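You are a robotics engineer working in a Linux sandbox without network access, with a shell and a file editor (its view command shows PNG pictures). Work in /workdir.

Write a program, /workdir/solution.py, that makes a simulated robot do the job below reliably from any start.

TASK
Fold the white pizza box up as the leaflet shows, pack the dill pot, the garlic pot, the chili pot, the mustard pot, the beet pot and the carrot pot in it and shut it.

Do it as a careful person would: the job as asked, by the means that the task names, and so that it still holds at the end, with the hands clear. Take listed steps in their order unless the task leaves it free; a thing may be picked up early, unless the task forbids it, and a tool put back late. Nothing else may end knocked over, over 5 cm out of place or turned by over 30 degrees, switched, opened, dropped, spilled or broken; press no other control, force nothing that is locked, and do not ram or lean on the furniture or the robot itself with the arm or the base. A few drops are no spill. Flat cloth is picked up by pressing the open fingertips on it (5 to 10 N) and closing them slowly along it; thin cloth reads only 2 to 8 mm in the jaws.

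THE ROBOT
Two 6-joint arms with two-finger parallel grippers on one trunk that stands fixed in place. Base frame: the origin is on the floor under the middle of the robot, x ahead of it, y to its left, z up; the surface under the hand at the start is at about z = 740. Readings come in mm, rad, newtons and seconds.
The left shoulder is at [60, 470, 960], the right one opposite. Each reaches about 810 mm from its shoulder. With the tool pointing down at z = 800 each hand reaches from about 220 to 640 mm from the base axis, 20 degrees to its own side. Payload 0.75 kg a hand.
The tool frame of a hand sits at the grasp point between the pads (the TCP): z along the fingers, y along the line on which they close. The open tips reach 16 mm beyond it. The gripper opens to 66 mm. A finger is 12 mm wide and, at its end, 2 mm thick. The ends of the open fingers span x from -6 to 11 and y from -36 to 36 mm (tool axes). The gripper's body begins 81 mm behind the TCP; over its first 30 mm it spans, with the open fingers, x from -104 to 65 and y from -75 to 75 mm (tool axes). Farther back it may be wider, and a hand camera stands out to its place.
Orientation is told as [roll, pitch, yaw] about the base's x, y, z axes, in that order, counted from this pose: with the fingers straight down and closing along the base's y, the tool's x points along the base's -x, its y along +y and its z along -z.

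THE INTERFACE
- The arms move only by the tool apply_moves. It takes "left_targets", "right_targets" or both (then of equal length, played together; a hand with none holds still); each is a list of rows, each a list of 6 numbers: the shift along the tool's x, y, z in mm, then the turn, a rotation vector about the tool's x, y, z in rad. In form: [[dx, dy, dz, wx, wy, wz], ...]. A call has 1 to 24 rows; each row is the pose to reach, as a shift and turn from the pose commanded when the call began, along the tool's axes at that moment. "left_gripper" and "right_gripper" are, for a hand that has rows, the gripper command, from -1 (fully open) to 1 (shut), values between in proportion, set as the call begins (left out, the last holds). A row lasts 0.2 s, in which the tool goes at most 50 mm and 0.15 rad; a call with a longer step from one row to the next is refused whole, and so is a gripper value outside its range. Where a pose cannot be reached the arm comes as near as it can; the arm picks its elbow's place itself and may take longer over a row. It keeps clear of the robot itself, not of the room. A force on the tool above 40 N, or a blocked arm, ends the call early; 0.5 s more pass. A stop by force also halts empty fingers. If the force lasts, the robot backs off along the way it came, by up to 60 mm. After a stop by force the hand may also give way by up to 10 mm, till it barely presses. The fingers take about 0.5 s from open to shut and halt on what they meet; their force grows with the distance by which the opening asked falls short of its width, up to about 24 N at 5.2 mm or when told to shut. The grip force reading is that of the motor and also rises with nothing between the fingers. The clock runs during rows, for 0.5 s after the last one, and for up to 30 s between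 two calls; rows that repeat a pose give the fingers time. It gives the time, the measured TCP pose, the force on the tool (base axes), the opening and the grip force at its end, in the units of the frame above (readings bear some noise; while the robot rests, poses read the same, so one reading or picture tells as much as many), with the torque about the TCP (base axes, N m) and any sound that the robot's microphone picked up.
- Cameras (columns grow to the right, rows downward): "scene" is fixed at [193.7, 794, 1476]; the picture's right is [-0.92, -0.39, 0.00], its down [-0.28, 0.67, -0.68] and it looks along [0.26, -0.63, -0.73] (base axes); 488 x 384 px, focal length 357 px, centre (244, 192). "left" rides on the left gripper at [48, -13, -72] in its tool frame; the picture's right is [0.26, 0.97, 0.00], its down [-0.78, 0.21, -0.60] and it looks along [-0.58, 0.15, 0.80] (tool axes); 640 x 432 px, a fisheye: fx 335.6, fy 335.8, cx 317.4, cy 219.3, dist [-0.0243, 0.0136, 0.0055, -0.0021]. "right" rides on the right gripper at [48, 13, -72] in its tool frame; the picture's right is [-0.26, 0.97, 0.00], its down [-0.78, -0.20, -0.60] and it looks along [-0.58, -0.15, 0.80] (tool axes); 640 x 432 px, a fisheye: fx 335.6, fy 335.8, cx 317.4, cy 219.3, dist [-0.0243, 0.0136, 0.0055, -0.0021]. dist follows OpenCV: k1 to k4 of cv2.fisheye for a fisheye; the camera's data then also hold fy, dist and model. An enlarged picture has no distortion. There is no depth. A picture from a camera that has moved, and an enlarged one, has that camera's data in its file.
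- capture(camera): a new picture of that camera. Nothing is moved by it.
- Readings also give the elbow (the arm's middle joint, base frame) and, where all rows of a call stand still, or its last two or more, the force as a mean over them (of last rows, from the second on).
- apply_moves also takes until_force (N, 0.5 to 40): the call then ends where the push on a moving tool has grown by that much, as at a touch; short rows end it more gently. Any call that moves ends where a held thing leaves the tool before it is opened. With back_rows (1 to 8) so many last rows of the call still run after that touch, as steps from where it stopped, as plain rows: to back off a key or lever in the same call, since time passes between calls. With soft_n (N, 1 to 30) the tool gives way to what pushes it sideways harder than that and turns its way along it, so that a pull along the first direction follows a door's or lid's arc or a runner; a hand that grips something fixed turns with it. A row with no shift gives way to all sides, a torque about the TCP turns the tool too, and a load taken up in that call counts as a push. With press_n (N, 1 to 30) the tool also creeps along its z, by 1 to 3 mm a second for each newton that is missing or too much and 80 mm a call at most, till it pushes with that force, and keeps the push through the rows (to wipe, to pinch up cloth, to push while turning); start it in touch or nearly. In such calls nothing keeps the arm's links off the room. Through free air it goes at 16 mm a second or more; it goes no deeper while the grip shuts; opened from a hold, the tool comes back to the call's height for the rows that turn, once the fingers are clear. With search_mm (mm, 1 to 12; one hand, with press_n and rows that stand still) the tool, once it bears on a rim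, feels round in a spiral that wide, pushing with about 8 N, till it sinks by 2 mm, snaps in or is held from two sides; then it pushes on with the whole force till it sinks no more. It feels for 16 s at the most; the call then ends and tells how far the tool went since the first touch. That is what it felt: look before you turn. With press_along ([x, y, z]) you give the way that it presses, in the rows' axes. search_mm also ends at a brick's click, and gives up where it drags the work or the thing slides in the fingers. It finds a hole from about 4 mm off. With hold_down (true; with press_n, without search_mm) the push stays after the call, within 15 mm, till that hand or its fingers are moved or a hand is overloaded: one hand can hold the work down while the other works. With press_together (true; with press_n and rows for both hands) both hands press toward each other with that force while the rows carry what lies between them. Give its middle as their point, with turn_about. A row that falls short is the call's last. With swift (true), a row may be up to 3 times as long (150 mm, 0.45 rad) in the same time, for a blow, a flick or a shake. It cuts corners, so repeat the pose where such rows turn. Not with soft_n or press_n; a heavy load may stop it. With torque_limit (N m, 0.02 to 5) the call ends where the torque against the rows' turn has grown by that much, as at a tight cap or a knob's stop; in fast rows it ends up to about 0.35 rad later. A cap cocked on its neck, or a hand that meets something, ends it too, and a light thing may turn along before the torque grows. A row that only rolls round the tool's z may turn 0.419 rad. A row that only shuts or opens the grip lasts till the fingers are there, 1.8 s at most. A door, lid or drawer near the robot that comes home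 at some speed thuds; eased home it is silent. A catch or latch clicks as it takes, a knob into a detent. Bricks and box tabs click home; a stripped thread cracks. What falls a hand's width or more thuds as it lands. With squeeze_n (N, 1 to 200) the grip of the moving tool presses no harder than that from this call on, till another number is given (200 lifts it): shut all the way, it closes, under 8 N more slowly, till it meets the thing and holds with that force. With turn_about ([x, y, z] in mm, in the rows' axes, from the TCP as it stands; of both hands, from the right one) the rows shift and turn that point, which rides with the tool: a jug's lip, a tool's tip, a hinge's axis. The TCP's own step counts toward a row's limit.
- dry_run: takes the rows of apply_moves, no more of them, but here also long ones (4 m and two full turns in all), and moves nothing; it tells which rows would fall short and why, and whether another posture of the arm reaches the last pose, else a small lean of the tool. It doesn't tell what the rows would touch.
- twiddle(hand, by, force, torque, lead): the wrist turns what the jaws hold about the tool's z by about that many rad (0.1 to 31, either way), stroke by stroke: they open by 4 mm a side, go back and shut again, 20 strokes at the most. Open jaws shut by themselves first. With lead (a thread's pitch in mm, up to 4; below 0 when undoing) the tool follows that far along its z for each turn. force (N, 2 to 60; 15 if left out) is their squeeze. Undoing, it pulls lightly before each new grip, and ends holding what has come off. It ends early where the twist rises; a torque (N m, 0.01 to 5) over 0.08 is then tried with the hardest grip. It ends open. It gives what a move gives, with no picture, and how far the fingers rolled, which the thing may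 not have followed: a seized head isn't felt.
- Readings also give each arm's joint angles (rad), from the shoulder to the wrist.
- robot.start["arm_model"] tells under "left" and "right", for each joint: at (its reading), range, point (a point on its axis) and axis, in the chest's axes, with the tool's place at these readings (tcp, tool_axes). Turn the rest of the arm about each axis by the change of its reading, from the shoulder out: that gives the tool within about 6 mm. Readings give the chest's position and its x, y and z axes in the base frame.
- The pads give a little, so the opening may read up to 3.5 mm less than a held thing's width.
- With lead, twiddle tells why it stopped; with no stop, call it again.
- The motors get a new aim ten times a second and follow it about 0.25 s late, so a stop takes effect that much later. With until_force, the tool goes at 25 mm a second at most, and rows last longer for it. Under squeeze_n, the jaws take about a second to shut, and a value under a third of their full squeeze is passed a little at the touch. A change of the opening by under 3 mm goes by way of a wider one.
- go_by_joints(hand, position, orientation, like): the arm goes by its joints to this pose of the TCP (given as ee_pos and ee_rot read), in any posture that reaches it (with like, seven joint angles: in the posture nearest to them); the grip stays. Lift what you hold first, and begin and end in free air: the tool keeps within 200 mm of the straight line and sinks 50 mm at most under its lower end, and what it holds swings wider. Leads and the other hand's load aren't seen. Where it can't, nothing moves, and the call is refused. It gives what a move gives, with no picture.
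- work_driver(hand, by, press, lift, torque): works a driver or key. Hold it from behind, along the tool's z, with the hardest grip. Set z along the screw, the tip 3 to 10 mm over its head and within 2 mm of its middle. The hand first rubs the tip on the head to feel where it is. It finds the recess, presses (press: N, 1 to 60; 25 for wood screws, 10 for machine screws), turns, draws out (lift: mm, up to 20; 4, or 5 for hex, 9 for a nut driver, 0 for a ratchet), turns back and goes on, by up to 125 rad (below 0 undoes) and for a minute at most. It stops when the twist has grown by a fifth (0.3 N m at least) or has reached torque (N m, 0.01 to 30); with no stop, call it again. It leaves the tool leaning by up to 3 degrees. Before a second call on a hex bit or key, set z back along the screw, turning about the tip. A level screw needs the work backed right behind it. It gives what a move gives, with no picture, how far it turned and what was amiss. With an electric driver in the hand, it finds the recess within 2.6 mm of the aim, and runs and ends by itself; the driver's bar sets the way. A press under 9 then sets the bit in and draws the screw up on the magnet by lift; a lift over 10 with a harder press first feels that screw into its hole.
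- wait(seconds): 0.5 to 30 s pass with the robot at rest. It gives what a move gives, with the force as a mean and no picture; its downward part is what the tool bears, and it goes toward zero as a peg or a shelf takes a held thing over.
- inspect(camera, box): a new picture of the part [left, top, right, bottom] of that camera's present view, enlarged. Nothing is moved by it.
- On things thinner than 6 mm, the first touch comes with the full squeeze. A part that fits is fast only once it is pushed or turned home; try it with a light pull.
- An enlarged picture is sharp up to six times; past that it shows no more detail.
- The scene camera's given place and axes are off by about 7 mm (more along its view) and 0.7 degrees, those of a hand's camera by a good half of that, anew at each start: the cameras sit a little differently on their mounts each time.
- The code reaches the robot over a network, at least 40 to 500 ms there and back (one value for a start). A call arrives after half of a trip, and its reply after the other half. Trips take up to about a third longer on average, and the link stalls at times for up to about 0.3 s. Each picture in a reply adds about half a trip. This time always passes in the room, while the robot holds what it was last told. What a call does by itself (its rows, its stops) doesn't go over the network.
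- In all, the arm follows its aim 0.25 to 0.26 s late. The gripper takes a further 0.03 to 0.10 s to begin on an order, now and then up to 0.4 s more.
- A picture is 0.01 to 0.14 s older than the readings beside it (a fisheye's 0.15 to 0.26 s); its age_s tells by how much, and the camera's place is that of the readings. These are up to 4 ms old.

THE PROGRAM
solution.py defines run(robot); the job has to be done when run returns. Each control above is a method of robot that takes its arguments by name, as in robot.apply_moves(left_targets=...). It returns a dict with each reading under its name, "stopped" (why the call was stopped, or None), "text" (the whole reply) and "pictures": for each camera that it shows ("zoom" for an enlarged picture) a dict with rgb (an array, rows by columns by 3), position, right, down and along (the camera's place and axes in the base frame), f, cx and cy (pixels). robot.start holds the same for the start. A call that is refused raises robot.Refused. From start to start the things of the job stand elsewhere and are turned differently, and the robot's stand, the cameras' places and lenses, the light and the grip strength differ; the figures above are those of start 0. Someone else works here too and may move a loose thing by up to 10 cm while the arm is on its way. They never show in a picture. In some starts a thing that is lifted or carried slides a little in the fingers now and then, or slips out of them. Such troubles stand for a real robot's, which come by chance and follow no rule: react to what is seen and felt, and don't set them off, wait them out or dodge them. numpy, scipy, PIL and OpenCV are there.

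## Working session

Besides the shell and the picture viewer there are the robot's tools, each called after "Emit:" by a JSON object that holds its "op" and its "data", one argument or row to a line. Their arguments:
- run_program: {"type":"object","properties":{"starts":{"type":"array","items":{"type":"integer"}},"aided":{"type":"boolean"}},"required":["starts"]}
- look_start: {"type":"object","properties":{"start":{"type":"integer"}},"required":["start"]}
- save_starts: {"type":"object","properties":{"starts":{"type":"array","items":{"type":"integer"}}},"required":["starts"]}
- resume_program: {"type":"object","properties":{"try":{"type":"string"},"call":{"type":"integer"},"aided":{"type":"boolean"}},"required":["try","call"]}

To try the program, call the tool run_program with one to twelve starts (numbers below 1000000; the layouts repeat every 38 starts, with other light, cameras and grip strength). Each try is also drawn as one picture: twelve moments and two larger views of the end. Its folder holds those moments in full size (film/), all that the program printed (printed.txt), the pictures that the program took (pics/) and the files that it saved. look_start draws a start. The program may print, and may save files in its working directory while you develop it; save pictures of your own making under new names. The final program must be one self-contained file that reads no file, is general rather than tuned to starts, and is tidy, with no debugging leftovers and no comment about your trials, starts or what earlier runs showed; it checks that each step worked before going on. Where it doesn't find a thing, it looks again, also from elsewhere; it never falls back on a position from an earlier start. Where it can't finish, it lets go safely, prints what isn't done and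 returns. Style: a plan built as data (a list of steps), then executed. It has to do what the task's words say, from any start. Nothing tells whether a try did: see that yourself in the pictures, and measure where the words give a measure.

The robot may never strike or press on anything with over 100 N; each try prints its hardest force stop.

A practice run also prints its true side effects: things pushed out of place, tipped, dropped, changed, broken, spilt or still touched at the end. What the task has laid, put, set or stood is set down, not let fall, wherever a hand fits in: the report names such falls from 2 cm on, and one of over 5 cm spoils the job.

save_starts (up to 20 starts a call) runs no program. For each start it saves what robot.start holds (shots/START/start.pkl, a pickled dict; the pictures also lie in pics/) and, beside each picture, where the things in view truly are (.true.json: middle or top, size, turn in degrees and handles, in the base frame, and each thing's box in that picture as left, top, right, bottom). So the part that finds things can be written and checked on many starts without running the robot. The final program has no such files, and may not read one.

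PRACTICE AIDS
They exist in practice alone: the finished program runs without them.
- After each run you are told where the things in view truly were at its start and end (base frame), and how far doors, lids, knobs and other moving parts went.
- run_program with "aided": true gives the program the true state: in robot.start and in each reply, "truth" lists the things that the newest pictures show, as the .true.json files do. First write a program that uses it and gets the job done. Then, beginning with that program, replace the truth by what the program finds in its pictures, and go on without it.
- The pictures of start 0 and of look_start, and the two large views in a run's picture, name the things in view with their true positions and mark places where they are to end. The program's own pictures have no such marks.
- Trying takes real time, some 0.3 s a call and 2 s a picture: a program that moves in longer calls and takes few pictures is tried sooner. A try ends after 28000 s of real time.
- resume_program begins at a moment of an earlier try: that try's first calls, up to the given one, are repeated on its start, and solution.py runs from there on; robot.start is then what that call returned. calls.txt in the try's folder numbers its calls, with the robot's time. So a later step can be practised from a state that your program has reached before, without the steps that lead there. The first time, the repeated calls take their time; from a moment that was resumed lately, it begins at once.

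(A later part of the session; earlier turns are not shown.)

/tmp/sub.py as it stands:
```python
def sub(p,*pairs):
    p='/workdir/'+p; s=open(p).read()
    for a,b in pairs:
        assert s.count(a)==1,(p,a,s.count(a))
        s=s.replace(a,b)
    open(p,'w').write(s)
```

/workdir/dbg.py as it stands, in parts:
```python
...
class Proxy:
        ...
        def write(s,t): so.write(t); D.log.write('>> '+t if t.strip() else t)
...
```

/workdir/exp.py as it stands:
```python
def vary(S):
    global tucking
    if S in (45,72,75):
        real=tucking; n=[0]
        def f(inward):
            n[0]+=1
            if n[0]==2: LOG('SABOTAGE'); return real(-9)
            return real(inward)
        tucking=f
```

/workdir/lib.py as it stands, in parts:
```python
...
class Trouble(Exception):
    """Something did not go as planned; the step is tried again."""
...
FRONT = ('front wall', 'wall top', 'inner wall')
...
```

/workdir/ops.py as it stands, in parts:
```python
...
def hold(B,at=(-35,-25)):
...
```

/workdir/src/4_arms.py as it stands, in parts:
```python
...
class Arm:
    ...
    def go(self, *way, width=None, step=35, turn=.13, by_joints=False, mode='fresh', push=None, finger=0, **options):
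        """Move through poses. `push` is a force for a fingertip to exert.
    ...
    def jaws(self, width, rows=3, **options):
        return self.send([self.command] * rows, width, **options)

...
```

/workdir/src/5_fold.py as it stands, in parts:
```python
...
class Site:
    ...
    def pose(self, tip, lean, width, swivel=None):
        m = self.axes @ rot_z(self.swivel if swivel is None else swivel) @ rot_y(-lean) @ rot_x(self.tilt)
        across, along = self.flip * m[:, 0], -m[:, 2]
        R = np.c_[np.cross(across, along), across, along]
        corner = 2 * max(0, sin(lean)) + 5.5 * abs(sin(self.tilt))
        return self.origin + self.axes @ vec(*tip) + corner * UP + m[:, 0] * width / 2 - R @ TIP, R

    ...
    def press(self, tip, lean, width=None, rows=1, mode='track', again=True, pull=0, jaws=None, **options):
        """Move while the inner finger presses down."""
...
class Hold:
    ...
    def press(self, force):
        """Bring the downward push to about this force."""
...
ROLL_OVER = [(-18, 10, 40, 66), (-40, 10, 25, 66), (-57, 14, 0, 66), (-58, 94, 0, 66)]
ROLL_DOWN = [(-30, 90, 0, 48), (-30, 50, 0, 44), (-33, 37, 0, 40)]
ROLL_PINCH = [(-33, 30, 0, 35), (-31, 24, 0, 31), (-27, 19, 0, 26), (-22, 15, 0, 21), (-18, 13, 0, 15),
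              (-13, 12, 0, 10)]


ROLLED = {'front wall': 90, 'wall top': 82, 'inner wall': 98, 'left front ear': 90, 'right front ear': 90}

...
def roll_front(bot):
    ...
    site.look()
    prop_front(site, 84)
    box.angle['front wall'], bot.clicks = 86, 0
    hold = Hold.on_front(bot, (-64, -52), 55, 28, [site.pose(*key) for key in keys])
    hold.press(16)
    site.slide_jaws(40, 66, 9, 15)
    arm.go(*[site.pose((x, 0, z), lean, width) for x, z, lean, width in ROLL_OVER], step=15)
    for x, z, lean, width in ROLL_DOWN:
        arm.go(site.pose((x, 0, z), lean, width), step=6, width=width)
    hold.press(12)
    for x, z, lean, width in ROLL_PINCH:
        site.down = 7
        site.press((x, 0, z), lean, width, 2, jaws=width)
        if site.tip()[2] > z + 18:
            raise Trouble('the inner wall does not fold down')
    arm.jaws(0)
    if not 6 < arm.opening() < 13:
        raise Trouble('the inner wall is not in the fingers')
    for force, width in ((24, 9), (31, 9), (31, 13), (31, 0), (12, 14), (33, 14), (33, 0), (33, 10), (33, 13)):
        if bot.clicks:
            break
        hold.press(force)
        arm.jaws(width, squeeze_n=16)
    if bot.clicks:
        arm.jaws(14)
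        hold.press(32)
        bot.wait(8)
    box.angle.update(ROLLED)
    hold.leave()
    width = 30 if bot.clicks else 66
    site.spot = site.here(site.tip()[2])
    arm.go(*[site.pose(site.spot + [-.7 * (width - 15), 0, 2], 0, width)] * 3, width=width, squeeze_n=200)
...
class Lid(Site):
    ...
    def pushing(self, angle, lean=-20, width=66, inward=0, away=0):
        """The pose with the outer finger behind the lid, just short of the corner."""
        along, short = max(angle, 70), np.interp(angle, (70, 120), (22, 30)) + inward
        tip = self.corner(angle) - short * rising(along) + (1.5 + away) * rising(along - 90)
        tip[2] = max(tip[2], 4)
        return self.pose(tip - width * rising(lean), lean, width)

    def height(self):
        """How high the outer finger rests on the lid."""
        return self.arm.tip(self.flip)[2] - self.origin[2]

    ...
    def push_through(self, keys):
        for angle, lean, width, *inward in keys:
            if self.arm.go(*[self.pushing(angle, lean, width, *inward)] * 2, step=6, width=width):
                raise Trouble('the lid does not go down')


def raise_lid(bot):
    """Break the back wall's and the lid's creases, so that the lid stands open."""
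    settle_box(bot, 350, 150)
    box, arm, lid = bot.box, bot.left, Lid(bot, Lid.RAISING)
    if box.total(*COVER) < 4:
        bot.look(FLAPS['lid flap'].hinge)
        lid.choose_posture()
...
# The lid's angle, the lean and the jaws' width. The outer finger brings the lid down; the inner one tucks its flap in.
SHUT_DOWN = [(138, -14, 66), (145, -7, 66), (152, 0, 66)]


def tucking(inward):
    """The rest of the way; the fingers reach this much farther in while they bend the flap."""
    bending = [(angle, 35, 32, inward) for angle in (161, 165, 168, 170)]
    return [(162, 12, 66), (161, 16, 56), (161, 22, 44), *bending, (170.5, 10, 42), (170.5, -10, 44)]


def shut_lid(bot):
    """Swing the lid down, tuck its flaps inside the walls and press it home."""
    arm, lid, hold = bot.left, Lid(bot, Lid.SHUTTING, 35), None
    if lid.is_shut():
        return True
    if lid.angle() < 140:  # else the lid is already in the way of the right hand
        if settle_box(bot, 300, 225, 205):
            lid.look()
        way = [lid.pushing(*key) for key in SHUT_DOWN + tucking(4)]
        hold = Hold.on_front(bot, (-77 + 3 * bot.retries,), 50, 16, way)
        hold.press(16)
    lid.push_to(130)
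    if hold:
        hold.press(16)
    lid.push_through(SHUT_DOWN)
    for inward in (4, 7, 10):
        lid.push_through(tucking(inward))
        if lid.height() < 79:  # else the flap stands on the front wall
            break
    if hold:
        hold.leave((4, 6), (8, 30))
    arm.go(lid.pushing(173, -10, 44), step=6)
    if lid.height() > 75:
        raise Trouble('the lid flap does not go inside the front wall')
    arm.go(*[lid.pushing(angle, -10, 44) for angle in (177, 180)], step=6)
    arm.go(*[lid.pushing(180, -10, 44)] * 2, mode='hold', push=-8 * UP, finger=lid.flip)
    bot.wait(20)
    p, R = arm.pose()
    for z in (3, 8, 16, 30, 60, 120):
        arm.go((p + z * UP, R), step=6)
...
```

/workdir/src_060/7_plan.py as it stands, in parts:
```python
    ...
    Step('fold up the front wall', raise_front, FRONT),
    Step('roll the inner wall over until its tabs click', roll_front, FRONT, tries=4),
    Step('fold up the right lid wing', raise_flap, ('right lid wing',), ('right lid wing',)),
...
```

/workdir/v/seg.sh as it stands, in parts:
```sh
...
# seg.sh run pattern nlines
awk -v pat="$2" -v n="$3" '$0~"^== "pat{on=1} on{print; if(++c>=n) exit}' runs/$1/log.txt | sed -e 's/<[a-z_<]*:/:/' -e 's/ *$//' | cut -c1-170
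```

```bash
cd /workdir; for d in runs/061_start* runs/060_start*; do echo $d; awk '/^== roll the/{on=1} /^== fold up the right lid/{on=0} on' $d/log.txt | grep -E "^[0-9]+ (roll_front|press<roll_front|jaws<roll_front)" | grep " A " | awk '/ A -(2[5-9]|3[0-5]) -?[0-9]+ (4[5-9]|5[0-5]) /{c=0;on=1} on&&c<9{print; c++}' | sed -e 's/<[a-z_<]*:/:/' | cut -c1-110 | head -9; done 2>/dev/null | head -130
```

```text
runs/061_start38
892 roll_front: A -28 1 51 B 16 1 51 ph 0 w 44/0 F 1 1 2 | 86 3 103 89 89 82 81 | 1 -1 -0  
893 roll_front: A -25 1 46 B 15 1 46 ph 1 w 40/0 F 2 -1 10 | 88 4 113 89 89 83 83 | 1 -1 -0 1 
894 press: A -31 -0 28 B 5 -1 29 ph 0 w 35/2 F 3 2 7 | 90 7 126 90 90 85 85 | 1 -1 0 2 
895 press: A -30 -2 21 B 2 -2 21 ph -0 w 32/2 F -0 2 2 | 90 15 127 90 90 86 86 | 1 -2 2  !! stopped in row 2 (
896 press: A -28 -1 26 B 3 -0 26 ph 0 w 31/0 F 1 2 -1 | 90 12 127 90 90 87 87 | 2 -1 2  
897 press: A -25 1 24 B 4 1 24 ph 0 w 29/2 F -2 -4 2 | 90 14 130 90 90 87 87 | 2 -0 1  
898 press: A -17 3 23 B 4 3 23 ph 1 w 22/2 F 2 2 2 | 90 27 127 90 90 87 87 | 3 2 1  !! stopped in row 2 (left 
899 press: A -15 3 23 B 4 3 23 ph 1 w 19/25 F 3 2 11 | 90 29 129 90 90 87 87 | 3 1 1  
900 press: A -13 3 21 B 4 3 21 ph 1 w 16/10 F -1 -3 6 | 90 39 126 90 90 88 88 | 3 1 1  
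runs/061_start39
1000 roll_front: A -29 -0 52 B 14 -0 52 ph 0 w 44/0 F -1 -2 5 | 86 3 100 89 91 82 81 | 1 -0 0  
1001 roll_front: A -28 1 42 B 12 0 43 ph 0 w 40/0 F 1 -0 8 | 87 5 116 89 89 84 84 | 1 -0 0 2 
1002 press: A -32 -2 26 B 4 -2 26 ph 0 w 35/3 F 3 2 6 | 90 6 130 90 90 86 86 | 2 -0 0 3 
1003 press: A -29 -1 25 B 2 -1 25 ph 0 w 31/0 F -2 -2 2 | 90 11 130 90 90 87 86 | 2 -1 2  !! stopped in row 2 
1004 press: A -29 -1 26 B 2 -1 26 ph 0 w 31/1 F -4 -4 2 | 90 10 130 90 90 86 86 | 2 -1 2  
1005 press: A -23 2 24 B 3 2 24 ph 1 w 26/2 F -2 -2 5 | 90 18 129 90 90 87 87 | 3 1 1  
1006 press: A -18 3 22 B 4 4 22 ph 1 w 22/4 F -4 -5 8 | 90 27 127 90 90 87 87 | 4 2 1  
1007 press: A -13 4 21 B 4 4 21 ph 1 w 17/9 F -1 -1 6 | 90 38 126 90 90 88 88 | 4 3 1  
1008 press: A -9 4 20 B 3 4 20 ph 1 w 12/10 F 0 -0 3 | 90 49 123 90 90 88 88 | 3 2 1  
runs/061_start40
885 roll_front: A -31 1 51 B 13 1 51 ph -0 w 44/0 F 1 1 1 | 90 3 99 90 90 81 81 | 1 1 0  
886 roll_front: A -28 1 45 B 12 1 45 ph 1 w 40/0 F 1 -2 11 | 90 4 110 90 90 81 82 | 1 1 0 1 
887 press: A -26 1 40 B 8 1 41 ph 1 w 35/0 F 1 -1 21 | 90 11 111 90 90 82 82 | 2 1 0  
888 press: A -25 2 38 B 7 2 38 ph 1 w 32/0 F -0 -4 25 | 89 17 111 89 89 83 83 | 3 1 0  
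889 press: A -24 3 32 B 5 3 32 ph 1 w 29/9 F -3 -7 23 | 89 23 114 90 90 84 84 | 3 1 0  
890 press: A -19 3 27 B 6 3 27 ph 1 w 25/11 F -3 -6 23 | 89 32 116 90 90 86 86 | 3 1 0 1 
891 press: A -15 3 23 B 6 3 23 ph 1 w 20/18 F -3 -7 21 | 89 40 117 90 90 86 86 | 3 1 1 2 
892 press: A -6 2 16 B 6 2 16 ph 1 w 12/6 F 3 1 11 | 90 53 122 90 90 88 88 | 3 1 1 3 
893 jaws: A -4 1 14 B 5 1 15 ph 1 w 9/21 F 3 1 8 | 91 58 121 90 90 88 88 | 3 -0 2 3 
runs/061_start41
889 roll_front: A -29 -0 51 B 15 -0 52 ph 0 w 44/0 F 1 -1 5 | 86 13 92 89 89 82 80 | 2 0 -0  
890 roll_front: A -27 0 43 B 13 -0 44 ph 0 w 40/0 F 2 1 8 | 88 12 107 89 89 83 83 | 3 1 -0 2 
891 press: A -30 -1 29 B 5 -1 29 ph -0 w 36/3 F 3 2 8 | 90 16 117 90 90 84 84 | 4 0 -0 2 
892 press: A -28 -1 25 B 4 -1 25 ph 0 w 32/5 F 4 0 13 | 90 22 118 90 90 85 85 | 4 0 1 1 
893 press: A -23 -2 21 B 4 -2 21 ph 0 w 27/6 F -1 -4 12 | 90 31 118 90 90 86 86 | 3 -0 2 1 
894 press: A -20 0 10 B 3 0 10 ph 0 w 23/7 F 1 3 -1 | 90 36 125 90 90 87 87 | 2 -0 3 1 !! stopped in row 2 (le
895 press: A -20 -2 15 B 1 -2 15 ph 0 w 22/5 F 4 6 -2 | 90 38 124 90 90 87 87 | 1 -3 3 2 
896 press: A -16 1 17 B 0 1 17 ph 0 w 16/2 F 0 -0 1 | 90 49 121 90 90 88 88 | -0 1 0 2 
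897 press: A -8 0 17 B -0 0 17 ph 0 w 8/25 F 1 2 -1 | 91 57 122 90 90 88 88 | 0 0 -0 2 !! stopped in row 2 (le
runs/061_start44
997 roll_front: A -31 0 50 B 14 1 50 ph -0 w 44/0 F 1 1 1 | 85 13 93 89 89 84 82 | -0 1 0  
998 roll_front: A -27 0 44 B 12 0 44 ph 0 w 40/0 F 1 0 7 | 86 13 103 89 89 84 83 | -0 1 0 1 
999 press: A -30 -3 27 B 6 -3 27 ph 0 w 35/1 F 3 2 5 | 89 15 121 90 90 85 85 | 1 0 0 3 
1000 press: A -28 -5 18 B 2 -5 18 ph -0 w 30/8 F 3 2 5 | 90 19 127 90 90 86 86 | 0 -1 1 2 
1001 press: A -25 -5 15 B 2 -5 15 ph -0 w 27/5 F -2 -5 8 | 90 26 126 90 90 87 87 | -1 -1 2 3 
1002 press: A -19 -5 13 B 3 -4 13 ph 0 w 22/5 F -3 -7 10 | 90 37 125 90 90 87 87 | -0 -1 2 4 
1003 press: A -13 -4 12 B 2 -4 12 ph 0 w 16/5 F -1 -3 8 | 90 47 123 90 90 87 87 | 0 -1 2 4 
1004 press: A -9 -5 10 B 3 -5 10 ph 0 w 11/4 F -0 -4 8 | 90 57 120 90 90 88 88 | -0 -1 3 5 
1005 jaws: A -7 -5 10 B 2 -4 10 ph 0 w 9/32 F 1 -3 7 | 91 58 121 90 90 88 88 | -0 -1 4 4 
runs/061_start45
955 roll_front: A -29 2 54 B 16 1 55 ph 1 w 44/0 F 0 0 6 | 84 3 99 88 88 81 80 | -1 -3 -1  
956 roll_front: A -27 2 51 B 14 2 52 ph 1 w 41/1 F -1 -6 20 | 84 3 103 88 88 81 81 | -1 -3 -1  
957 press: A -32 -1 28 B 3 -1 28 ph -0 w 35/0 F 1 1 6 | 89 7 127 89 89 87 87 | 2 -3 0 1 
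958 press: A -32 -1 20 B -1 -1 20 ph -0 w 32/1 F 0 0 3 | 90 10 134 90 90 88 88 | -0 -4 3 1 
959 press: A -27 -1 19 B -0 -1 19 ph -0 w 27/2 F -2 -5 7 | 90 16 134 90 90 88 88 | -0 -3 3 1 
960 press: A -21 -1 16 B 0 -1 15 ph -0 w 22/4 F -1 -5 10 | 90 28 130 90 90 88 88 | 0 -4 3 2 
961 press: A -16 -1 14 B 1 -1 14 ph 0 w 17/8 F -1 -3 9 | 90 40 127 90 90 89 89 | 1 -3 3 3 
962 press: A -12 -1 13 B 1 -1 13 ph 0 w 13/11 F 1 -2 6 | 91 48 125 90 90 89 89 | 1 -3 3 3 
963 jaws: A -8 -1 12 B 2 -1 12 ph 0 w 10/18 F 3 2 4 | 91 56 122 90 90 89 89 | 1 -4 4 4 
runs/061_start49
921 roll_front: A -30 -1 50 B 14 -1 50 ph -0 w 44/0 F 1 -0 4 | 84 4 105 88 88 82 82 | -2 -3 -0  
922 roll_front: A -28 -1 43 B 12 -1 43 ph 1 w 39/0 F 2 -1 10 | 86 4 116 89 89 85 85 | -0 -4 -1 2 
923 press: A -33 -4 24 B 2 -4 24 ph -0 w 36/2 F 2 -0 6 | 89 6 132 90 90 88 88 | 1 -4 0 2 
924 press: A -37 -4 14 B 7 -4 14 ph -0 w 44/0 F -0 0 1 | 89 5 130 90 90 87 87 | -0 -4 2  !! stopped in row 2 (
925 press: A -34 -5 16 B -1 -5 15 ph -1 w 33/9 F 0 1 -3 | 90 8 134 90 90 87 87 | -2 -5 0 3 
926 press: A -29 -1 13 B 0 -2 13 ph -0 w 30/19 F -3 -6 5 | 90 15 133 90 90 88 88 | -2 -2 0 7 
927 press: A -26 -1 10 B -1 -1 10 ph -0 w 24/15 F -1 -3 4 | 90 26 131 90 90 88 88 | -2 -1 0 2 
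928 press: A -18 -0 10 B -1 -0 10 ph -0 w 17/7 F -1 -1 2 | 90 42 126 90 90 88 88 | -2 -1 0  
929 press: A -15 -1 9 B -3 -1 9 ph -0 w 12/9 F -0 -2 4 | 91 50 124 90 90 88 88 | -3 -2 0  
runs/061_start53
904 roll_front: A -29 0 52 B 15 1 53 ph 0 w 44/0 F -0 -2 6 | 85 13 90 89 90 83 80 | 0 -4 -1  
905 roll_front: A -27 1 44 B 13 1 45 ph 1 w 40/0 F 2 -2 11 | 86 13 106 89 89 84 83 | 0 -4 -1 1 
906 press: A -32 -2 25 B 3 -2 25 ph -0 w 35/2 F 2 1 6 | 89 17 121 90 90 86 86 | 1 -4 -0 3 
907 press: A -32 -3 17 B 2 -3 16 ph -0 w 34/6 F -1 -1 0 | 90 17 127 90 90 86 86 | 1 -4 1 1 !! stopped in row 2
908 press: A -32 -4 17 B 2 -3 16 ph -0 w 34/1 F -1 -1 1 | 90 18 126 90 90 87 86 | 1 -5 2  !! stopped in row 2 
909 press: A -29 2 22 B -0 2 22 ph 0 w 28/3 F 1 2 -2 | 90 17 128 90 90 87 86 | -0 -0 1  
910 press: A -25 6 21 B 1 6 21 ph 1 w 27/2 F -1 -0 5 | 90 21 127 90 90 87 86 | 1 3 1  
911 press: A -18 7 20 B 3 7 20 ph 1 w 22/14 F 0 0 5 | 90 28 128 90 90 87 87 | 4 3 1  
912 press: A -14 6 19 B 3 6 20 ph 1 w 16/10 F -0 -1 5 | 90 40 124 90 90 87 87 | 3 1 0  
runs/061_start54
940 roll_front: A -30 -1 49 B 14 -1 49 ph 0 w 44/0 F 1 -0 2 | 86 4 104 89 89 82 84 | -1 -2 -1  
941 roll_front: A -27 0 42 B 12 -0 42 ph 1 w 39/0 F 2 -0 8 | 88 5 118 89 89 84 84 | -1 -2 -1 2 
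942 press: A -40 -3 20 B 0 -3 19 ph -1 w 41/19 F 0 1 0 | 86 1 123 89 89 86 86 | -3 -2 -1 3 
943 press: A -40 -3 19 B 0 -3 19 ph -0 w 40/30 F -1 -1 6 | 87 -1 126 89 89 86 86 | -3 -2 -1 4 
944 press: A -33 -3 9 B -1 -3 9 ph -1 w 32/30 F -2 -3 -1 | 90 1 139 90 90 88 88 | -3 -1 -1 8 
945 press: A -31 -2 6 B -1 -3 6 ph -1 w 30/30 F -2 -2 -0 | 90 6 138 90 90 88 88 | -2 -2 -1 9 
946 press: A -30 -3 6 B -1 -3 5 ph -1 w 29/29 F -4 -5 4 | 90 6 139 90 90 88 88 | -2 -1 -1 8 
947 press: A -30 -2 5 B -1 -2 5 ph -1 w 29/28 F -5 -6 5 | 90 6 139 90 90 89 89 | -2 -1 -1 8 
948 jaws: A -30 -2 6 B -1 -2 5 ph -1 w 29/28 F -5 -4 5 | 90 6 139 90 90 89 89 | -2 -1 -1 8 
runs/061_start69
1013 roll_front: A -31 1 51 B 13 1 51 ph -0 w 44/0 F 0 1 3 | 87 14 90 89 89 82 80 | -0 -2 -0  
1014 roll_front: A -29 1 45 B 11 1 46 ph 0 w 40/0 F 1 -1 8 | 88 11 102 89 89 82 81 | -0 -2 -0 1 
1015 press: A -28 1 38 B 7 1 38 ph 0 w 35/0 F 2 1 17 | 89 17 108 89 89 83 83 | 0 -2 0  
1016 press: A -28 1 33 B 3 1 34 ph 0 w 31/1 F -1 -1 19 | 89 22 109 89 89 84 84 | 1 -2 0  
1017 press: A -26 2 30 B 2 2 30 ph 0 w 28/16 F -8 -9 23 | 89 24 113 90 90 84 84 | 1 -2 0  
1018 press: A -20 2 28 B 3 2 28 ph 0 w 23/15 F -6 -7 22 | 89 32 115 90 90 86 86 | 1 -2 0 1 
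1019 press: A -15 3 25 B 4 3 25 ph 0 w 19/28 F -3 -5 20 | 90 40 117 90 90 86 86 | 1 -1 1 2 
1020 press: A -7 2 18 B 4 2 18 ph 0 w 11/10 F -0 -0 12 | 90 54 122 90 90 88 88 | 2 -2 1 2 
1021 jaws: A -6 1 17 B 2 2 17 ph 0 w 8/33 F 1 -1 12 | 91 58 121 90 90 88 88 | 1 -2 2 2 
runs/061_start72
992 roll_front: A -29 -0 50 B 16 -0 50 ph 0 w 44/0 F 0 -2 6 | 88 3 102 89 89 82 80 | -1 -3 -0  
993 roll_front: A -26 -0 43 B 14 -0 43 ph 1 w 40/0 F 2 2 13 | 90 7 114 90 90 83 82 | 0 -3 -1 1 
994 press: A -29 1 36 B 6 1 36 ph 1 w 35/0 F 0 1 19 | 90 13 115 90 90 83 83 | 1 -3 -1  
995 press: A -30 1 28 B 3 1 28 ph 1 w 33/13 F 1 -1 18 | 90 18 116 90 90 84 84 | 1 -3 -1  
996 press: A -24 2 25 B 4 2 25 ph 0 w 28/14 F -4 -6 17 | 89 27 117 90 90 85 85 | 2 -2 -1 1 
997 press: A -18 2 20 B 4 2 21 ph 1 w 22/8 F -4 -4 16 | 90 39 117 90 90 86 86 | 2 -2 -0 1 
998 press: A -12 1 13 B 5 1 13 ph 1 w 16/4 F 2 -0 8 | 90 47 122 90 90 87 87 | 3 -3 0 2 
999 press: A -8 -0 11 B 1 0 11 ph 0 w 10/15 F 1 -0 6 | 91 55 123 90 90 88 88 | 0 -3 2 2 
1000 jaws: A -12 -2 4 B -3 -2 4 ph -0 w 9/30 F 1 1 3 | 91 58 122 90 90 88 88 | -4 -4 4 3 
runs/061_start75
1067 roll_front: A -31 1 52 B 13 1 52 ph -0 w 43/1 F -1 -1 4 | 86 8 93 89 89 80 80 | 1 -2 -0  
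1068 roll_front: A -30 2 49 B 11 2 49 ph 0 w 40/1 F -2 -6 18 | 87 7 100 89 89 81 81 | 1 -2 -0  
1069 press: A -32 -1 28 B 3 -1 28 ph 0 w 35/0 F -0 2 2 | 90 14 120 90 90 85 85 | 2 -2 1  !! stopped in row 2 (
1070 press: A -33 -1 29 B 2 -1 29 ph 0 w 35/1 F 2 3 -0 | 90 11 120 90 90 85 85 | 2 -2 1  
1071 press: A -30 -1 25 B 2 -1 25 ph 0 w 32/6 F -1 -2 4 | 90 13 126 90 90 85 85 | 2 -2 0  
1072 press: A -24 1 22 B 1 0 22 ph 0 w 26/11 F -0 -2 3 | 90 19 129 90 90 87 87 | 2 -2 0  
1073 press: A -23 -1 16 B 2 -1 16 ph 0 w 25/9 F -1 -3 1 | 90 26 128 90 90 87 87 | 2 -4 -0  
1074 press: A -17 0 16 B -1 0 16 ph 0 w 16/8 F -1 -2 3 | 90 43 124 90 90 87 87 | -0 -3 -0  
1075 press: A -12 1 16 B -1 1 16 ph 0 w 11/8 F -1 -2 2 | 90 52 122 90 90 88 88 | -0 -2 -0  
runs/060_start43
956 roll_front: A -31 0 50 B 13 -0 50 ph -0 w 44/0 F 2 -0 1 | 89 3 101 90 90 81 82 | -2 -3 -0  
957 roll_front: A -28 1 44 B 12 1 44 ph 0 w 40/0 F 3 1 11 | 90 6 112 90 90 82 82 | -2 -2 -0 1 
958 press: A -27 1 40 B 8 1 40 ph 1 w 34/0 F 2 -0 22 | 90 12 113 90 90 83 83 | -1 -2 -0  
959 press: A -32 2 31 B 0 2 31 ph 0 w 32/2 F -1 -2 20 | 90 18 114 90 90 84 84 | -0 -3 -0  
960 press: A -27 2 26 B 1 2 26 ph 0 w 28/10 F -4 -7 19 | 89 28 115 90 90 85 85 | -0 -3 -0 1 
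961 press: A -21 3 20 B 1 3 20 ph 0 w 22/7 F -4 -5 15 | 89 41 116 90 90 86 86 | -0 -2 -0 1 
962 press: A -14 2 14 B 2 2 14 ph 0 w 16/4 F 0 1 5 | 90 48 121 90 90 87 87 | -0 -2 1 2 
963 press: A -12 2 12 B -0 2 12 ph 0 w 12/8 F 2 1 7 | 90 54 122 90 90 88 88 | -2 -2 2 2 
964 jaws: A -10 1 11 B -2 1 11 ph -0 w 8/22 F 1 1 6 | 91 58 121 90 90 88 88 | -2 -3 2 2 
```

```bash
cd /workdir; cp -r src src_061; cat > /tmp/e.py <<'EOF'
import sys; sys.path.insert(0,'/tmp')
from sub import sub
sub('src/5_fold.py',
("""ROLL_DOWN = [(-30, 90, 0, 48), (-30, 50, 0, 44), (-33, 37, 0, 40)]
ROLL_PINCH = [(-33, 30, 0, 35), (-31, 24, 0, 31), (-27, 19, 0, 26), (-22, 15, 0, 21), (-18, 13, 0, 15),
              (-13, 12, 0, 10)]


ROLLED""","""ROLL_DOWN = [(-30, 90, 0, 48), (-30, 50, 0, 44), (-33, 37, 0, 40), (-32, 36, 0, 35)]
ROLL_PINCH = [(-30, 28, 0, 31), (-27, 20, 0, 26), (-22, 15, 0, 21), (-18, 13, 0, 15), (-13, 12, 0, 10)]
# The right hand's push and the jaws' width. The pinch brings the tabs over their slots; eased, it lets them sink.
SEATING = [(19, 9), (31, 9), (31, 0), (31, 9), (31, 13), (12, 0), (26, 0), (26, 14), (34, 0), (34, 9), (34, 13),
           (12, 0), (12, 14), (33, 14)]
ROLLED"""),
("""    for force, width in ((24, 9), (31, 9), (31, 13), (31, 0), (12, 14), (33, 14), (33, 0), (33, 10), (33, 13)):
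        if bot.clicks:
            break
        hold.press(force)
        arm.jaws(width, squeeze_n=16)
""","""    for force, width in SEATING:
        if bot.clicks:
            break
        hold.press(force)
        arm.jaws(width, squeeze_n=16 if width else 200)
"""),
("""        arm.go(site.pose((x, 0, z), lean, width), step=6, width=width)
    hold.press(12)""","""        arm.go(*[site.pose((x, 0, z), lean, width)] * 2, step=6, width=width)
    hold.press(12)"""),
("""                raise Trouble('the lid does not go down')
""","""                raise Trouble('the lid does not go down')

    def tuck(self, inward):
        \"\"\"Bend the flap and lower the lid. Returns False if the flap comes to stand on the front wall.\"\"\"
        self.push_through(tucking(inward))
        bent = self.height()
        self.push_through(TUCK_RELEASE)
        return bent < 81.5 and self.height() < 79
"""),
("""SHUT_DOWN = [(138, -14, 66), (145, -7, 66), (152, 0, 66)]
""","""SHUT_DOWN = [(138, -14, 66), (145, -7, 66), (152, 0, 66)]
TUCK_RELEASE = [(170.5, 10, 42), (170.5, -10, 44)]
"""),
("""    bending = [(angle, 35, 32, inward) for angle in (161, 165, 168, 170)]
    return [(162, 12, 66), (161, 16, 56), (161, 22, 44), *bending, (170.5, 10, 42), (170.5, -10, 44)]
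""","""    return [(162, 12, 66), (161, 16, 56), (161, 22, 44)] + [(angle, 35, 32, inward) for angle in (161, 165, 168, 170)]
"""),
("SHUT_DOWN + tucking(4)]","SHUT_DOWN + tucking(4) + TUCK_RELEASE]"),
("""        lid.push_through(tucking(inward))
        if lid.height() < 79:  # else the flap stands on the front wall
            break
""","""        if lid.tuck(inward):
            break
"""),
("arm.go(lid.pushing(173, -10, 44), step=6)","arm.go(lid.pushing(173, -10, 44), step=6, width=44)"),
("(-77 + 3 * bot.retries,)","(-75.5 + 2.5 * bot.retries,)"),
)
sub('src/7_plan.py',("roll_front, FRONT, tries=4","roll_front, FRONT, tries=6"))
open('/workdir/exp.py','w').write('def vary(S):\n    pass\n')
EOF
python /tmp/e.py; python build.py exp.py; awk 'length>120' src/*.py; grep -n "shut" runs/061_start75/log.txt | head -3; v/seg.sh 061_start75 "shut the" 120 | grep -E "push_through|shut_lid|SABO|>>" | head -70
```

```text
1929:== shut the lid 1880 t=3526 real 2617
1937:1888 move_box<settle_box<shut_lid: l 324 212 28 w 2/29 F 3 -2 -3 
1955:1906 __init__<on_front<shut_lid: R -169 112 52 w 0/20 F -2 1 2 | 42 14 74 92 89 89 89 90 91 89 | -0 -1 0  
1915 push_through: A -165 -1 161 B -101 -1 146 ph -14 w 66/0 F 3 3 0 | 42 46 74 92 89 89 89 90 91 90 | -0 -1 0
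1916 push_through: A -178 -2 140 B -113 -2 132 ph -7 w 66/0 F 4 4 1 | 42 53 74 92 89 89 89 90 91 90 | -0 -1 0
1917 push_through: A -188 -2 118 B -122 -1 119 ph 0 w 66/0 F 3 3 1 | 42 60 74 92 89 89 89 90 91 90 | -0 -1 0
SABOTAGE
1918 push_through: A -197 -1 82 B -133 -1 96 ph 12 w 66/1 F 3 3 0 | 42 60 74 92 89 89 89 90 91 90 | -0 -1 0
1919 push_through: A -188 0 84 B -134 0 99 ph 16 w 56/0 F 3 3 1 | 42 60 74 92 89 89 89 90 91 90 | -0 -2 0
1920 push_through: A -176 1 82 B -136 1 99 ph 22 w 44/0 F 3 3 1 | 42 70 81 92 89 89 89 90 91 90 | -0 -2 0
1921 push_through: A -170 2 83 B -144 1 101 ph 35 w 32/1 F 4 4 1 | 42 70 88 92 89 89 89 90 91 90 | -0 -2 0
1922 push_through: A -175 -0 73 B -149 -0 91 ph 35 w 32/0 F 5 4 0 | 42 70 82 92 89 89 89 90 91 90 | -0 -1 0
1923 push_through: A -175 1 66 B -148 1 85 ph 35 w 33/3 F -1 -1 8 | 42 70 80 92 89 89 89 90 91 90 | -0 -2 0
1924 push_through: A -175 -0 65 B -148 -0 84 ph 35 w 33/4 F 2 5 10 | 42 70 80 92 89 89 89 90 91 90 | -0 -2 0
1925 push_through: A -186 1 74 B -145 0 81 ph 9 w 42/1 F -3 -2 8 | 42 70 74 92 89 89 89 90 91 90 | -0 -1 0
1926 push_through: A -183 -2 80 B -140 -2 73 ph -10 w 44/0 F -2 -5 -1 | 42 84 66 92 89 89 89 90 91 90 | -0 -1 0
1932 shut_lid: A -184 -0 76 B -140 -0 68 ph -10 w 44/0 F 0 0 2 | 42 84 60 92 89 89 89 90 91 89 | -0 3 2
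1933 shut_lid: A -186 -0 63 B -143 -0 55 ph -10 w 44/1 F 2 5 9 | 42 88 19 92 89 89 89 90 91 89 | -1 2 1
1934 shut_lid: A -185 -1 60 B -142 -1 52 ph -10 w 44/0 F 1 2 17 | 42 89 -6 92 89 89 89 90 91 89 | -1 2 2
1936 shut_lid: A -184 -3 61 B -140 -2 54 ph -10 w 44/0 F 1 1 -1 | 42 92 -7 92 89 89 89 90 91 89 | -1 2 2
1937 shut_lid: A -183 -0 62 B -140 0 54 ph -10 w 44/0 F -1 -2 -1 | 42 91 -7 92 89 89 89 90 91 89 | -1 2 2
1938 shut_lid: A -182 1 70 B -138 1 62 ph -10 w 44/0 F -2 -3 -1 | 42 88 -7 92 89 89 89 90 91 89 | -1 2 2
1939 shut_lid: A -184 -1 85 B -140 -1 77 ph -10 w 44/0 F 0 -2 -1 | 42 83 -4 92 89 89 89 90 91 89 | -1 2 2
1940 shut_lid: A -182 -2 114 B -139 -1 106 ph -10 w 44/0 F 0 -0 -2 | 42 76 -3 92 89 89 89 90 91 89 | -1 2 2
1941 shut_lid: A -184 -2 175 B -140 -2 168 ph -10 w 44/0 F -0 -2 -1 | 42 61 -3 92 89 89 89 90 91 89 | -1 2 2
>> Not yet done: shut the lid
1979 push_through: A -141 -25 183 B -77 -23 167 ph -14 w 66/0 F 10 3 20 | 51 62 8 92 86 89 89 89 88 90 | -13 -25 -8
1980 push_through: A -145 -32 162 B -79 -29 154 ph -7 w 66/0 F 13 -2 18 | 51 60 8 92 84 89 89 89 88 90 | -18 -30 -10
1981 push_through: A -153 -35 146 B -87 -33 146 ph 0 w 66/0 F 14 3 25 | 51 59 8 92 85 89 89 89 88 90 | -22 -35 -11
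1982 push_through: A -160 -40 122 B -95 -37 136 ph 13 w 66/0 F 17 6 33 | 51 58 8 92 91 92 89 89 88 90 | -27 -40 -13
1983 push_through: A -157 -38 117 B -100 -36 132 ph 16 w 58/7 F 9 -6 26 | 51 57 8 92 90 92 89 89 88 90 | -31 -44 -15
1984 push_through: A -178 -2 86 B -137 -2 102 ph 22 w 44/0 F -2 -1 1 | 51 72 -31 92 90 92 89 89 88 90 | -32 -45 -15  !! stopped in row 12 (left hand): the held thing left
>> Trouble (shut the lid): the lid does not go down
```

```bash
cd /workdir; cat > /tmp/e.py <<'EOF'
import sys; sys.path.insert(0,'/tmp')
from sub import sub
sub('src/5_fold.py',
("""        bent = self.height()
        self.push_through(TUCK_RELEASE)
        return bent < 81.5 and self.height() < 79
""","""        if self.height() > 81.5 + self.bot.retries:
            return False
        self.push_through(TUCK_RELEASE)
        return self.height() < 79 + self.bot.retries
"""),
("""    for inward in (4, 7, 10):
        if lid.tuck(inward):
            break
""","""    if not any(lid.tuck(inward) for inward in (4, 7, 10)):
        raise Trouble('the lid flap stands on the front wall')
"""),
)
EOF
python /tmp/e.py; python build.py exp.py; for d in runs/061_start*; do echo -n "$(basename $d) "; awk '/^== shut the/{on=1} on' $d/log.txt | grep "push_through" | grep -E "ph (3[3-6]|-9|-10|-11) " | awk '{printf "%s(%s) ", $10, $12}'; echo; done; (python mock.py 31 7 2>&1 | tail -8)
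```

```text
061_start38 99(34) 90(34) 85(35) 75(34) 70(-10) 
061_start39 95(35) 86(35) 80(35) 75(35) 72(-10) 
061_start40 99(34) 89(34) 84(34) 79(34) 70(-10) 
061_start41 97(35) 87(35) 79(35) 75(35) 73(-10) 
061_start44 97(35) 88(35) 81(35) 73(35) 69(-10) 
061_start45 100(35) 90(35) 86(35) 86(35) 84(-11) 96(34) 86(35) 79(35) 72(35) 71(-10) 
061_start49 95(34) 85(35) 78(35) 73(35) 71(-10) 
061_start53 98(34) 88(34) 81(34) 75(35) 72(-10) 
061_start54 97(35) 87(35) 81(35) 76(35) 71(-10) 
061_start69 98(35) 88(34) 82(35) 76(35) 72(-10) 
061_start72 99(35) 89(35) 84(36) 84(35) 83(-10) 95(35) 84(35) 78(35) 74(35) 71(-10) 
061_start75 101(35) 91(35) 85(35) 84(35) 73(-10) 
The box is folded, packed and shut.
31 calls 1174 pics 95 sim 2411 gap 19 ['roll_front', 'attempt'] r0 l0> r0 l0> r0 l0> r20 l0> r0 l0> r28 l0> 30s
The box is folded, packed and shut.
7 calls 1168 pics 96 sim 2369 gap 34 ['roll_front', 'attempt'] r20 r20 r0 l0> r0 l0> l28 l0> r10 l0> r20 l0> r36 l0> 28s
```

Emit:
{"op": "run_program", "data": {
  "starts": [76,77,78,79,80,81,82,83,84,85,86,87],
  "aided": true
}}

```text
start 76: the program ran to its end; ended at 2981 s after 1825 calls; force stops 4, the hardest at 40 N; side effects: none; picture: runs/062_start76/film.png
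truly, at the start (base frame, mm): white pizza box middle [423.0, 197.0, 741.0], turned 7.0 degrees; dill pot middle [425.0, -51.0, 752.0], turned 105.0 degrees; white pizza box inside top [423.0, 199.0, 743.0], turned 7.0 degrees; garlic pot middle [358.0, -179.0, 752.0], turned -7.0 degrees; chili pot middle [356.0, -94.0, 752.0], turned -106.0 degrees; mustard pot middle [282.0, 0.0, 752.0], turned 179.0 degrees; beet pot middle [525.0, -37.0, 752.0], turned -109.0 degrees; carrot pot middle [501.0, -117.0, 752.0], turned -89.0 degrees; white pizza box left side middle [313.0, 184.0, 741.0], turned to 0.0 degrees (shut 90.0, open 0.0); white pizza box left back ear middle [299.0, 298.0, 741.0], turned to 0.0 degrees (shut 90.0, open 0.0); white pizza box back wall middle [409.0, 312.0, 741.0], turned to -0.0 degrees (shut 90.0, open 0.0); white pizza box left front ear middle [328.0, 67.0, 741.0], turned to -0.0 degrees (shut 90.0, open 0.0); white pizza box front wall middle [437.0, 82.0, 741.0], turned to -0.0 degrees (shut 90.0, open 0.0); white pizza box wall top middle [441.0, 55.0, 741.0], turned to -0.0 degrees (shut 90.0, open 0.0); white pizza box right side middle [533.0, 211.0, 741.0], turned to 0.0 degrees (shut 90.0, open 0.0); wiper cage middle [340.0, -290.0, 768.0], turned -70.0 degrees
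truly, at the end (base frame, mm): white pizza box middle [410.0, 213.0, 741.0], turned -4.0 degrees; white pizza box inside top [410.0, 215.0, 743.0], turned -4.0 degrees; white pizza box left back ear middle [358.0, 306.0, 766.0], turned to 89.5 degrees (shut 90.0, open 0.0); wiper cage middle [340.0, -290.0, 768.0], turned -70.0 degrees; white pizza box lid middle [411.0, 220.0, 786.0], turned to 94.7 degrees (shut 90.0, open 0.0); white pizza box back wall middle [417.0, 306.0, 766.0], turned to 87.5 degrees (shut 90.0, open 0.0); white pizza box left lid wing middle [329.0, 224.0, 767.0], turned to 89.5 degrees (shut 90.0, open 0.0); cone sieve middle [330.0, -415.0, 769.0], turned -90.0 degrees; white pizza box left side middle [324.0, 220.0, 766.0], turned to 89.6 degrees (shut 90.0, open 0.0); spouted bowl middle [499.0, -360.0, 773.0], turned -90.0 degrees; white pizza box wall top middle [403.0, 125.0, 790.0], turned to 85.7 degrees (shut 90.0, open 0.0); white pizza box right side middle [497.0, 207.0, 766.0], turned to 89.6 degrees (shut 90.0, open 0.0); white pizza box inner wall middle [404.0, 129.0, 766.0], turned to 93.4 degrees (shut 90.0, open 0.0); white pizza box front wall middle [403.0, 122.0, 766.0], turned to 89.4 degrees (shut 90.0, open 0.0); orange seal ring middle [300.0, -513.0, 744.0], turned -90.0 degrees; strainer stand middle [460.0, -575.0, 793.0], turned -90.0 degrees
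truly, parts that move: white pizza box left side turns from 90 (shut) to 0 (open) degrees: 0 at the start, 0 to 138.5 on the way, 89.6 at the end; white pizza box left back ear turns from 90 (shut) to 0 (open) degrees: 0 at the start, -8.3 to 150.8 on the way, 89.5 at the end; white pizza box back wall turns from 90 (shut) to 0 (open) degrees: -0 at the start, -0.7 to 87.5 on the way, 87.5 at the end; white pizza box left front ear turns from 90 (shut) to 0 (open) degrees: -0 at the start, -8.3 to 134.9 on the way, 89.6 at the end; white pizza box front wall turns from 90 (shut) to 0 (open) degrees: -0 at the start, -1.8 to 95.3 on the way, 89.4 at the end; white pizza box wall top turns from 90 (shut) to 0 (open) degrees: -0 at the start, -0.6 to 88.8 on the way, 85.7 at the end; white pizza box right side turns from 90 (shut) to 0 (open) degrees: 0 at the start, 0 to 140.3 on the way, 89.6 at the end; white pizza box left lid wing turns from 90 (shut) to 0 (open) degrees: 0 at the start, 0 to 150.9 on the way, 89.5 at the end
The box is folded, packed and shut.

start 77: the program ran to its end; ended at 3411 s after 1888 calls; force stops 4, the hardest at 40 N; side effects: none; picture: runs/062_start77/film.png
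truly, at the start (base frame, mm): white pizza box middle [365.0, 83.0, 741.0], turned -9.0 degrees; dill pot middle [380.0, -170.0, 752.0], turned -157.0 degrees; white pizza box inside top [365.0, 84.0, 743.0], turned -9.0 degrees; garlic pot middle [344.0, -246.0, 752.0], turned 35.0 degrees; chili pot middle [504.0, -217.0, 752.0], turned -103.0 degrees; mustard pot middle [599.0, -216.0, 752.0], turned 95.0 degrees; beet pot middle [533.0, -145.0, 752.0], turned 32.0 degrees; carrot pot middle [569.0, -303.0, 752.0], turned -164.0 degrees; wiper cage middle [340.0, -390.0, 768.0], turned -70.0 degrees; white pizza box front wall middle [347.0, -32.0, 741.0], turned to -0.0 degrees (shut 90.0, open 0.0); white pizza box left side middle [255.0, 99.0, 741.0], turned to 0.0 degrees (shut 90.0, open 0.0); white pizza box wall top middle [343.0, -59.0, 741.0], turned to -0.0 degrees (shut 90.0, open 0.0); white pizza box right side middle [474.0, 66.0, 741.0], turned to 0.0 degrees (shut 90.0, open 0.0); white pizza box inner wall middle [339.0, -85.0, 741.0], turned to 0.0 degrees (shut 90.0, open 0.0); white pizza box left front ear middle [238.0, -17.0, 741.0], turned to -0.0 degrees (shut 90.0, open 0.0); white pizza box back wall middle [382.0, 197.0, 741.0], turned to -0.0 degrees (shut 90.0, open 0.0)
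truly, at the end (base frame, mm): white pizza box middle [401.0, 163.0, 741.0], turned -7.0 degrees; dill pot middle [458.0, 194.0, 755.0], turned -92.0 degrees; white pizza box inside top [401.0, 164.0, 743.0], turned -7.0 degrees; garlic pot middle [411.0, 187.0, 755.0], turned 106.0 degrees; chili pot middle [421.0, 201.0, 780.0], turned -24.0 degrees; mustard pot middle [449.0, 124.0, 755.0], turned -9.0 degrees; beet pot middle [350.0, 207.0, 755.0], turned 105.0 degrees; carrot pot middle [400.0, 127.0, 755.0], turned -65.0 degrees; white pizza box left lid wing middle [339.0, 331.0, 860.0], turned to 91.1 degrees (shut 90.0, open 0.0); white pizza box lid middle [421.0, 336.0, 847.0], turned to 14.7 degrees (shut 90.0, open 0.0); white pizza box right lid wing middle [501.0, 312.0, 860.0], turned to 91.2 degrees (shut 90.0, open 0.0); wiper cage middle [340.0, -390.0, 768.0], turned -70.0 degrees; white pizza box left back ear middle [352.0, 258.0, 766.0], turned to 89.5 degrees (shut 90.0, open 0.0); white pizza box back wall middle [414.0, 271.0, 758.0], turned to 42.4 degrees (shut 90.0, open 0.0); white pizza box left side middle [315.0, 173.0, 766.0], turned to 89.3 degrees (shut 90.0, open 0.0); white pizza box right back ear middle [471.0, 243.0, 766.0], turned to 90.0 degrees (shut 90.0, open 0.0)
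truly, parts that move: white pizza box front wall turns from 90 (shut) to 0 (open) degrees: -0 at the start, -0.9 to 92.4 on the way, 89.4 at the end; white pizza box left side turns from 90 (shut) to 0 (open) degrees: 0 at the start, 0 to 144.5 on the way, 89.3 at the end; white pizza box wall top turns from 90 (shut) to 0 (open) degrees: -0 at the start, -0.3 to 92.9 on the way, 90.4 at the end; white pizza box right side turns from 90 (shut) to 0 (open) degrees: 0 at the start, 0 to 140.3 on the way, 89.2 at the end; white pizza box inner wall turns from 90 (shut) to 0 (open) degrees: 0 at the start, -0.1 to 135.5 on the way, 88.8 at the end; white pizza box left front ear turns from 90 (shut) to 0 (open) degrees: -0 at the start, -23.4 to 135.3 on the way, 89.6 at the end; white pizza box back wall turns from 90 (shut) to 0 (open) degrees: -0 at the start, -0.6 to 42.9 on the way, 42.4 at the end; white pizza box left back ear turns from 90 (shut) to 0 (open) degrees: 0 at the start, -23.3 to 149.7 on the way, 89.5 at the end
Trouble (pack the six pots): the chili pot is not in the fingers
Not yet done: pack the six pots
Not yet done: pack the six pots
Not yet done: pack the six pots
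Not yet done: pack the six pots
Not yet done: pack the six pots
Not yet done: pack the six pots
Not yet done: pack the six pots
Not done: pack the six pots; shut the lid

start 78: the program ran to its end; ended at 2861 s after 1666 calls; force stops 1, the hardest at 40 N; side effects: none; picture: runs/062_start78/film.png
truly, at the start (base frame, mm): white pizza box middle [450.0, 200.0, 741.0], turned 12.0 degrees; dill pot middle [543.0, -179.0, 752.0], turned -167.0 degrees; white pizza box inside top [450.0, 201.0, 743.0], turned 12.0 degrees; garlic pot middle [303.0, -129.0, 752.0], turned -79.0 degrees; chili pot middle [376.0, -115.0, 752.0], turned -143.0 degrees; mustard pot middle [559.0, -22.0, 752.0], turned 11.0 degrees; beet pot middle [467.0, -102.0, 752.0], turned -42.0 degrees; carrot pot middle [664.0, -156.0, 752.0], turned -134.0 degrees; white pizza box left side middle [342.0, 176.0, 741.0], turned to 0.0 degrees (shut 90.0, open 0.0); white pizza box left front ear middle [367.0, 61.0, 741.0], turned to -0.0 degrees (shut 90.0, open 0.0); white pizza box front wall middle [475.0, 87.0, 741.0], turned to -0.0 degrees (shut 90.0, open 0.0); white pizza box wall top middle [481.0, 60.0, 741.0], turned to -0.0 degrees (shut 90.0, open 0.0); white pizza box left back ear middle [318.0, 289.0, 741.0], turned to 0.0 degrees (shut 90.0, open 0.0); white pizza box back wall middle [426.0, 313.0, 741.0], turned to -0.0 degrees (shut 90.0, open 0.0); white pizza box inner wall middle [487.0, 33.0, 741.0], turned to 0.0 degrees (shut 90.0, open 0.0); white pizza box right side middle [559.0, 223.0, 741.0], turned to 0.0 degrees (shut 90.0, open 0.0)
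truly, at the end (base frame, mm): white pizza box middle [406.0, 202.0, 741.0], turned -5.0 degrees; white pizza box inside top [406.0, 204.0, 743.0], turned -5.0 degrees; white pizza box left back ear middle [354.0, 296.0, 766.0], turned to 89.4 degrees (shut 90.0, open 0.0); cone sieve middle [380.0, -365.0, 769.0], turned -90.0 degrees; white pizza box back wall middle [414.0, 295.0, 766.0], turned to 87.5 degrees (shut 90.0, open 0.0); white pizza box lid middle [406.0, 209.0, 786.0], turned to 94.7 degrees (shut 90.0, open 0.0); wiper cage middle [390.0, -240.0, 768.0], turned -70.0 degrees; white pizza box left lid wing middle [325.0, 215.0, 767.0], turned to 90.8 degrees (shut 90.0, open 0.0); white pizza box left side middle [319.0, 210.0, 766.0], turned to 89.6 degrees (shut 90.0, open 0.0); orange seal ring middle [350.0, -463.0, 744.0], turned -90.0 degrees; white pizza box wall top middle [398.0, 114.0, 790.0], turned to 87.4 degrees (shut 90.0, open 0.0); white pizza box right side middle [492.0, 194.0, 766.0], turned to 89.6 degrees (shut 90.0, open 0.0); white pizza box inner wall middle [398.0, 118.0, 766.0], turned to 91.7 degrees (shut 90.0, open 0.0); white pizza box front wall middle [397.0, 111.0, 766.0], turned to 89.4 degrees (shut 90.0, open 0.0); spouted bowl middle [549.0, -321.0, 773.0], turned -90.0 degrees; strainer stand middle [510.0, -525.0, 793.0], turned -90.0 degrees
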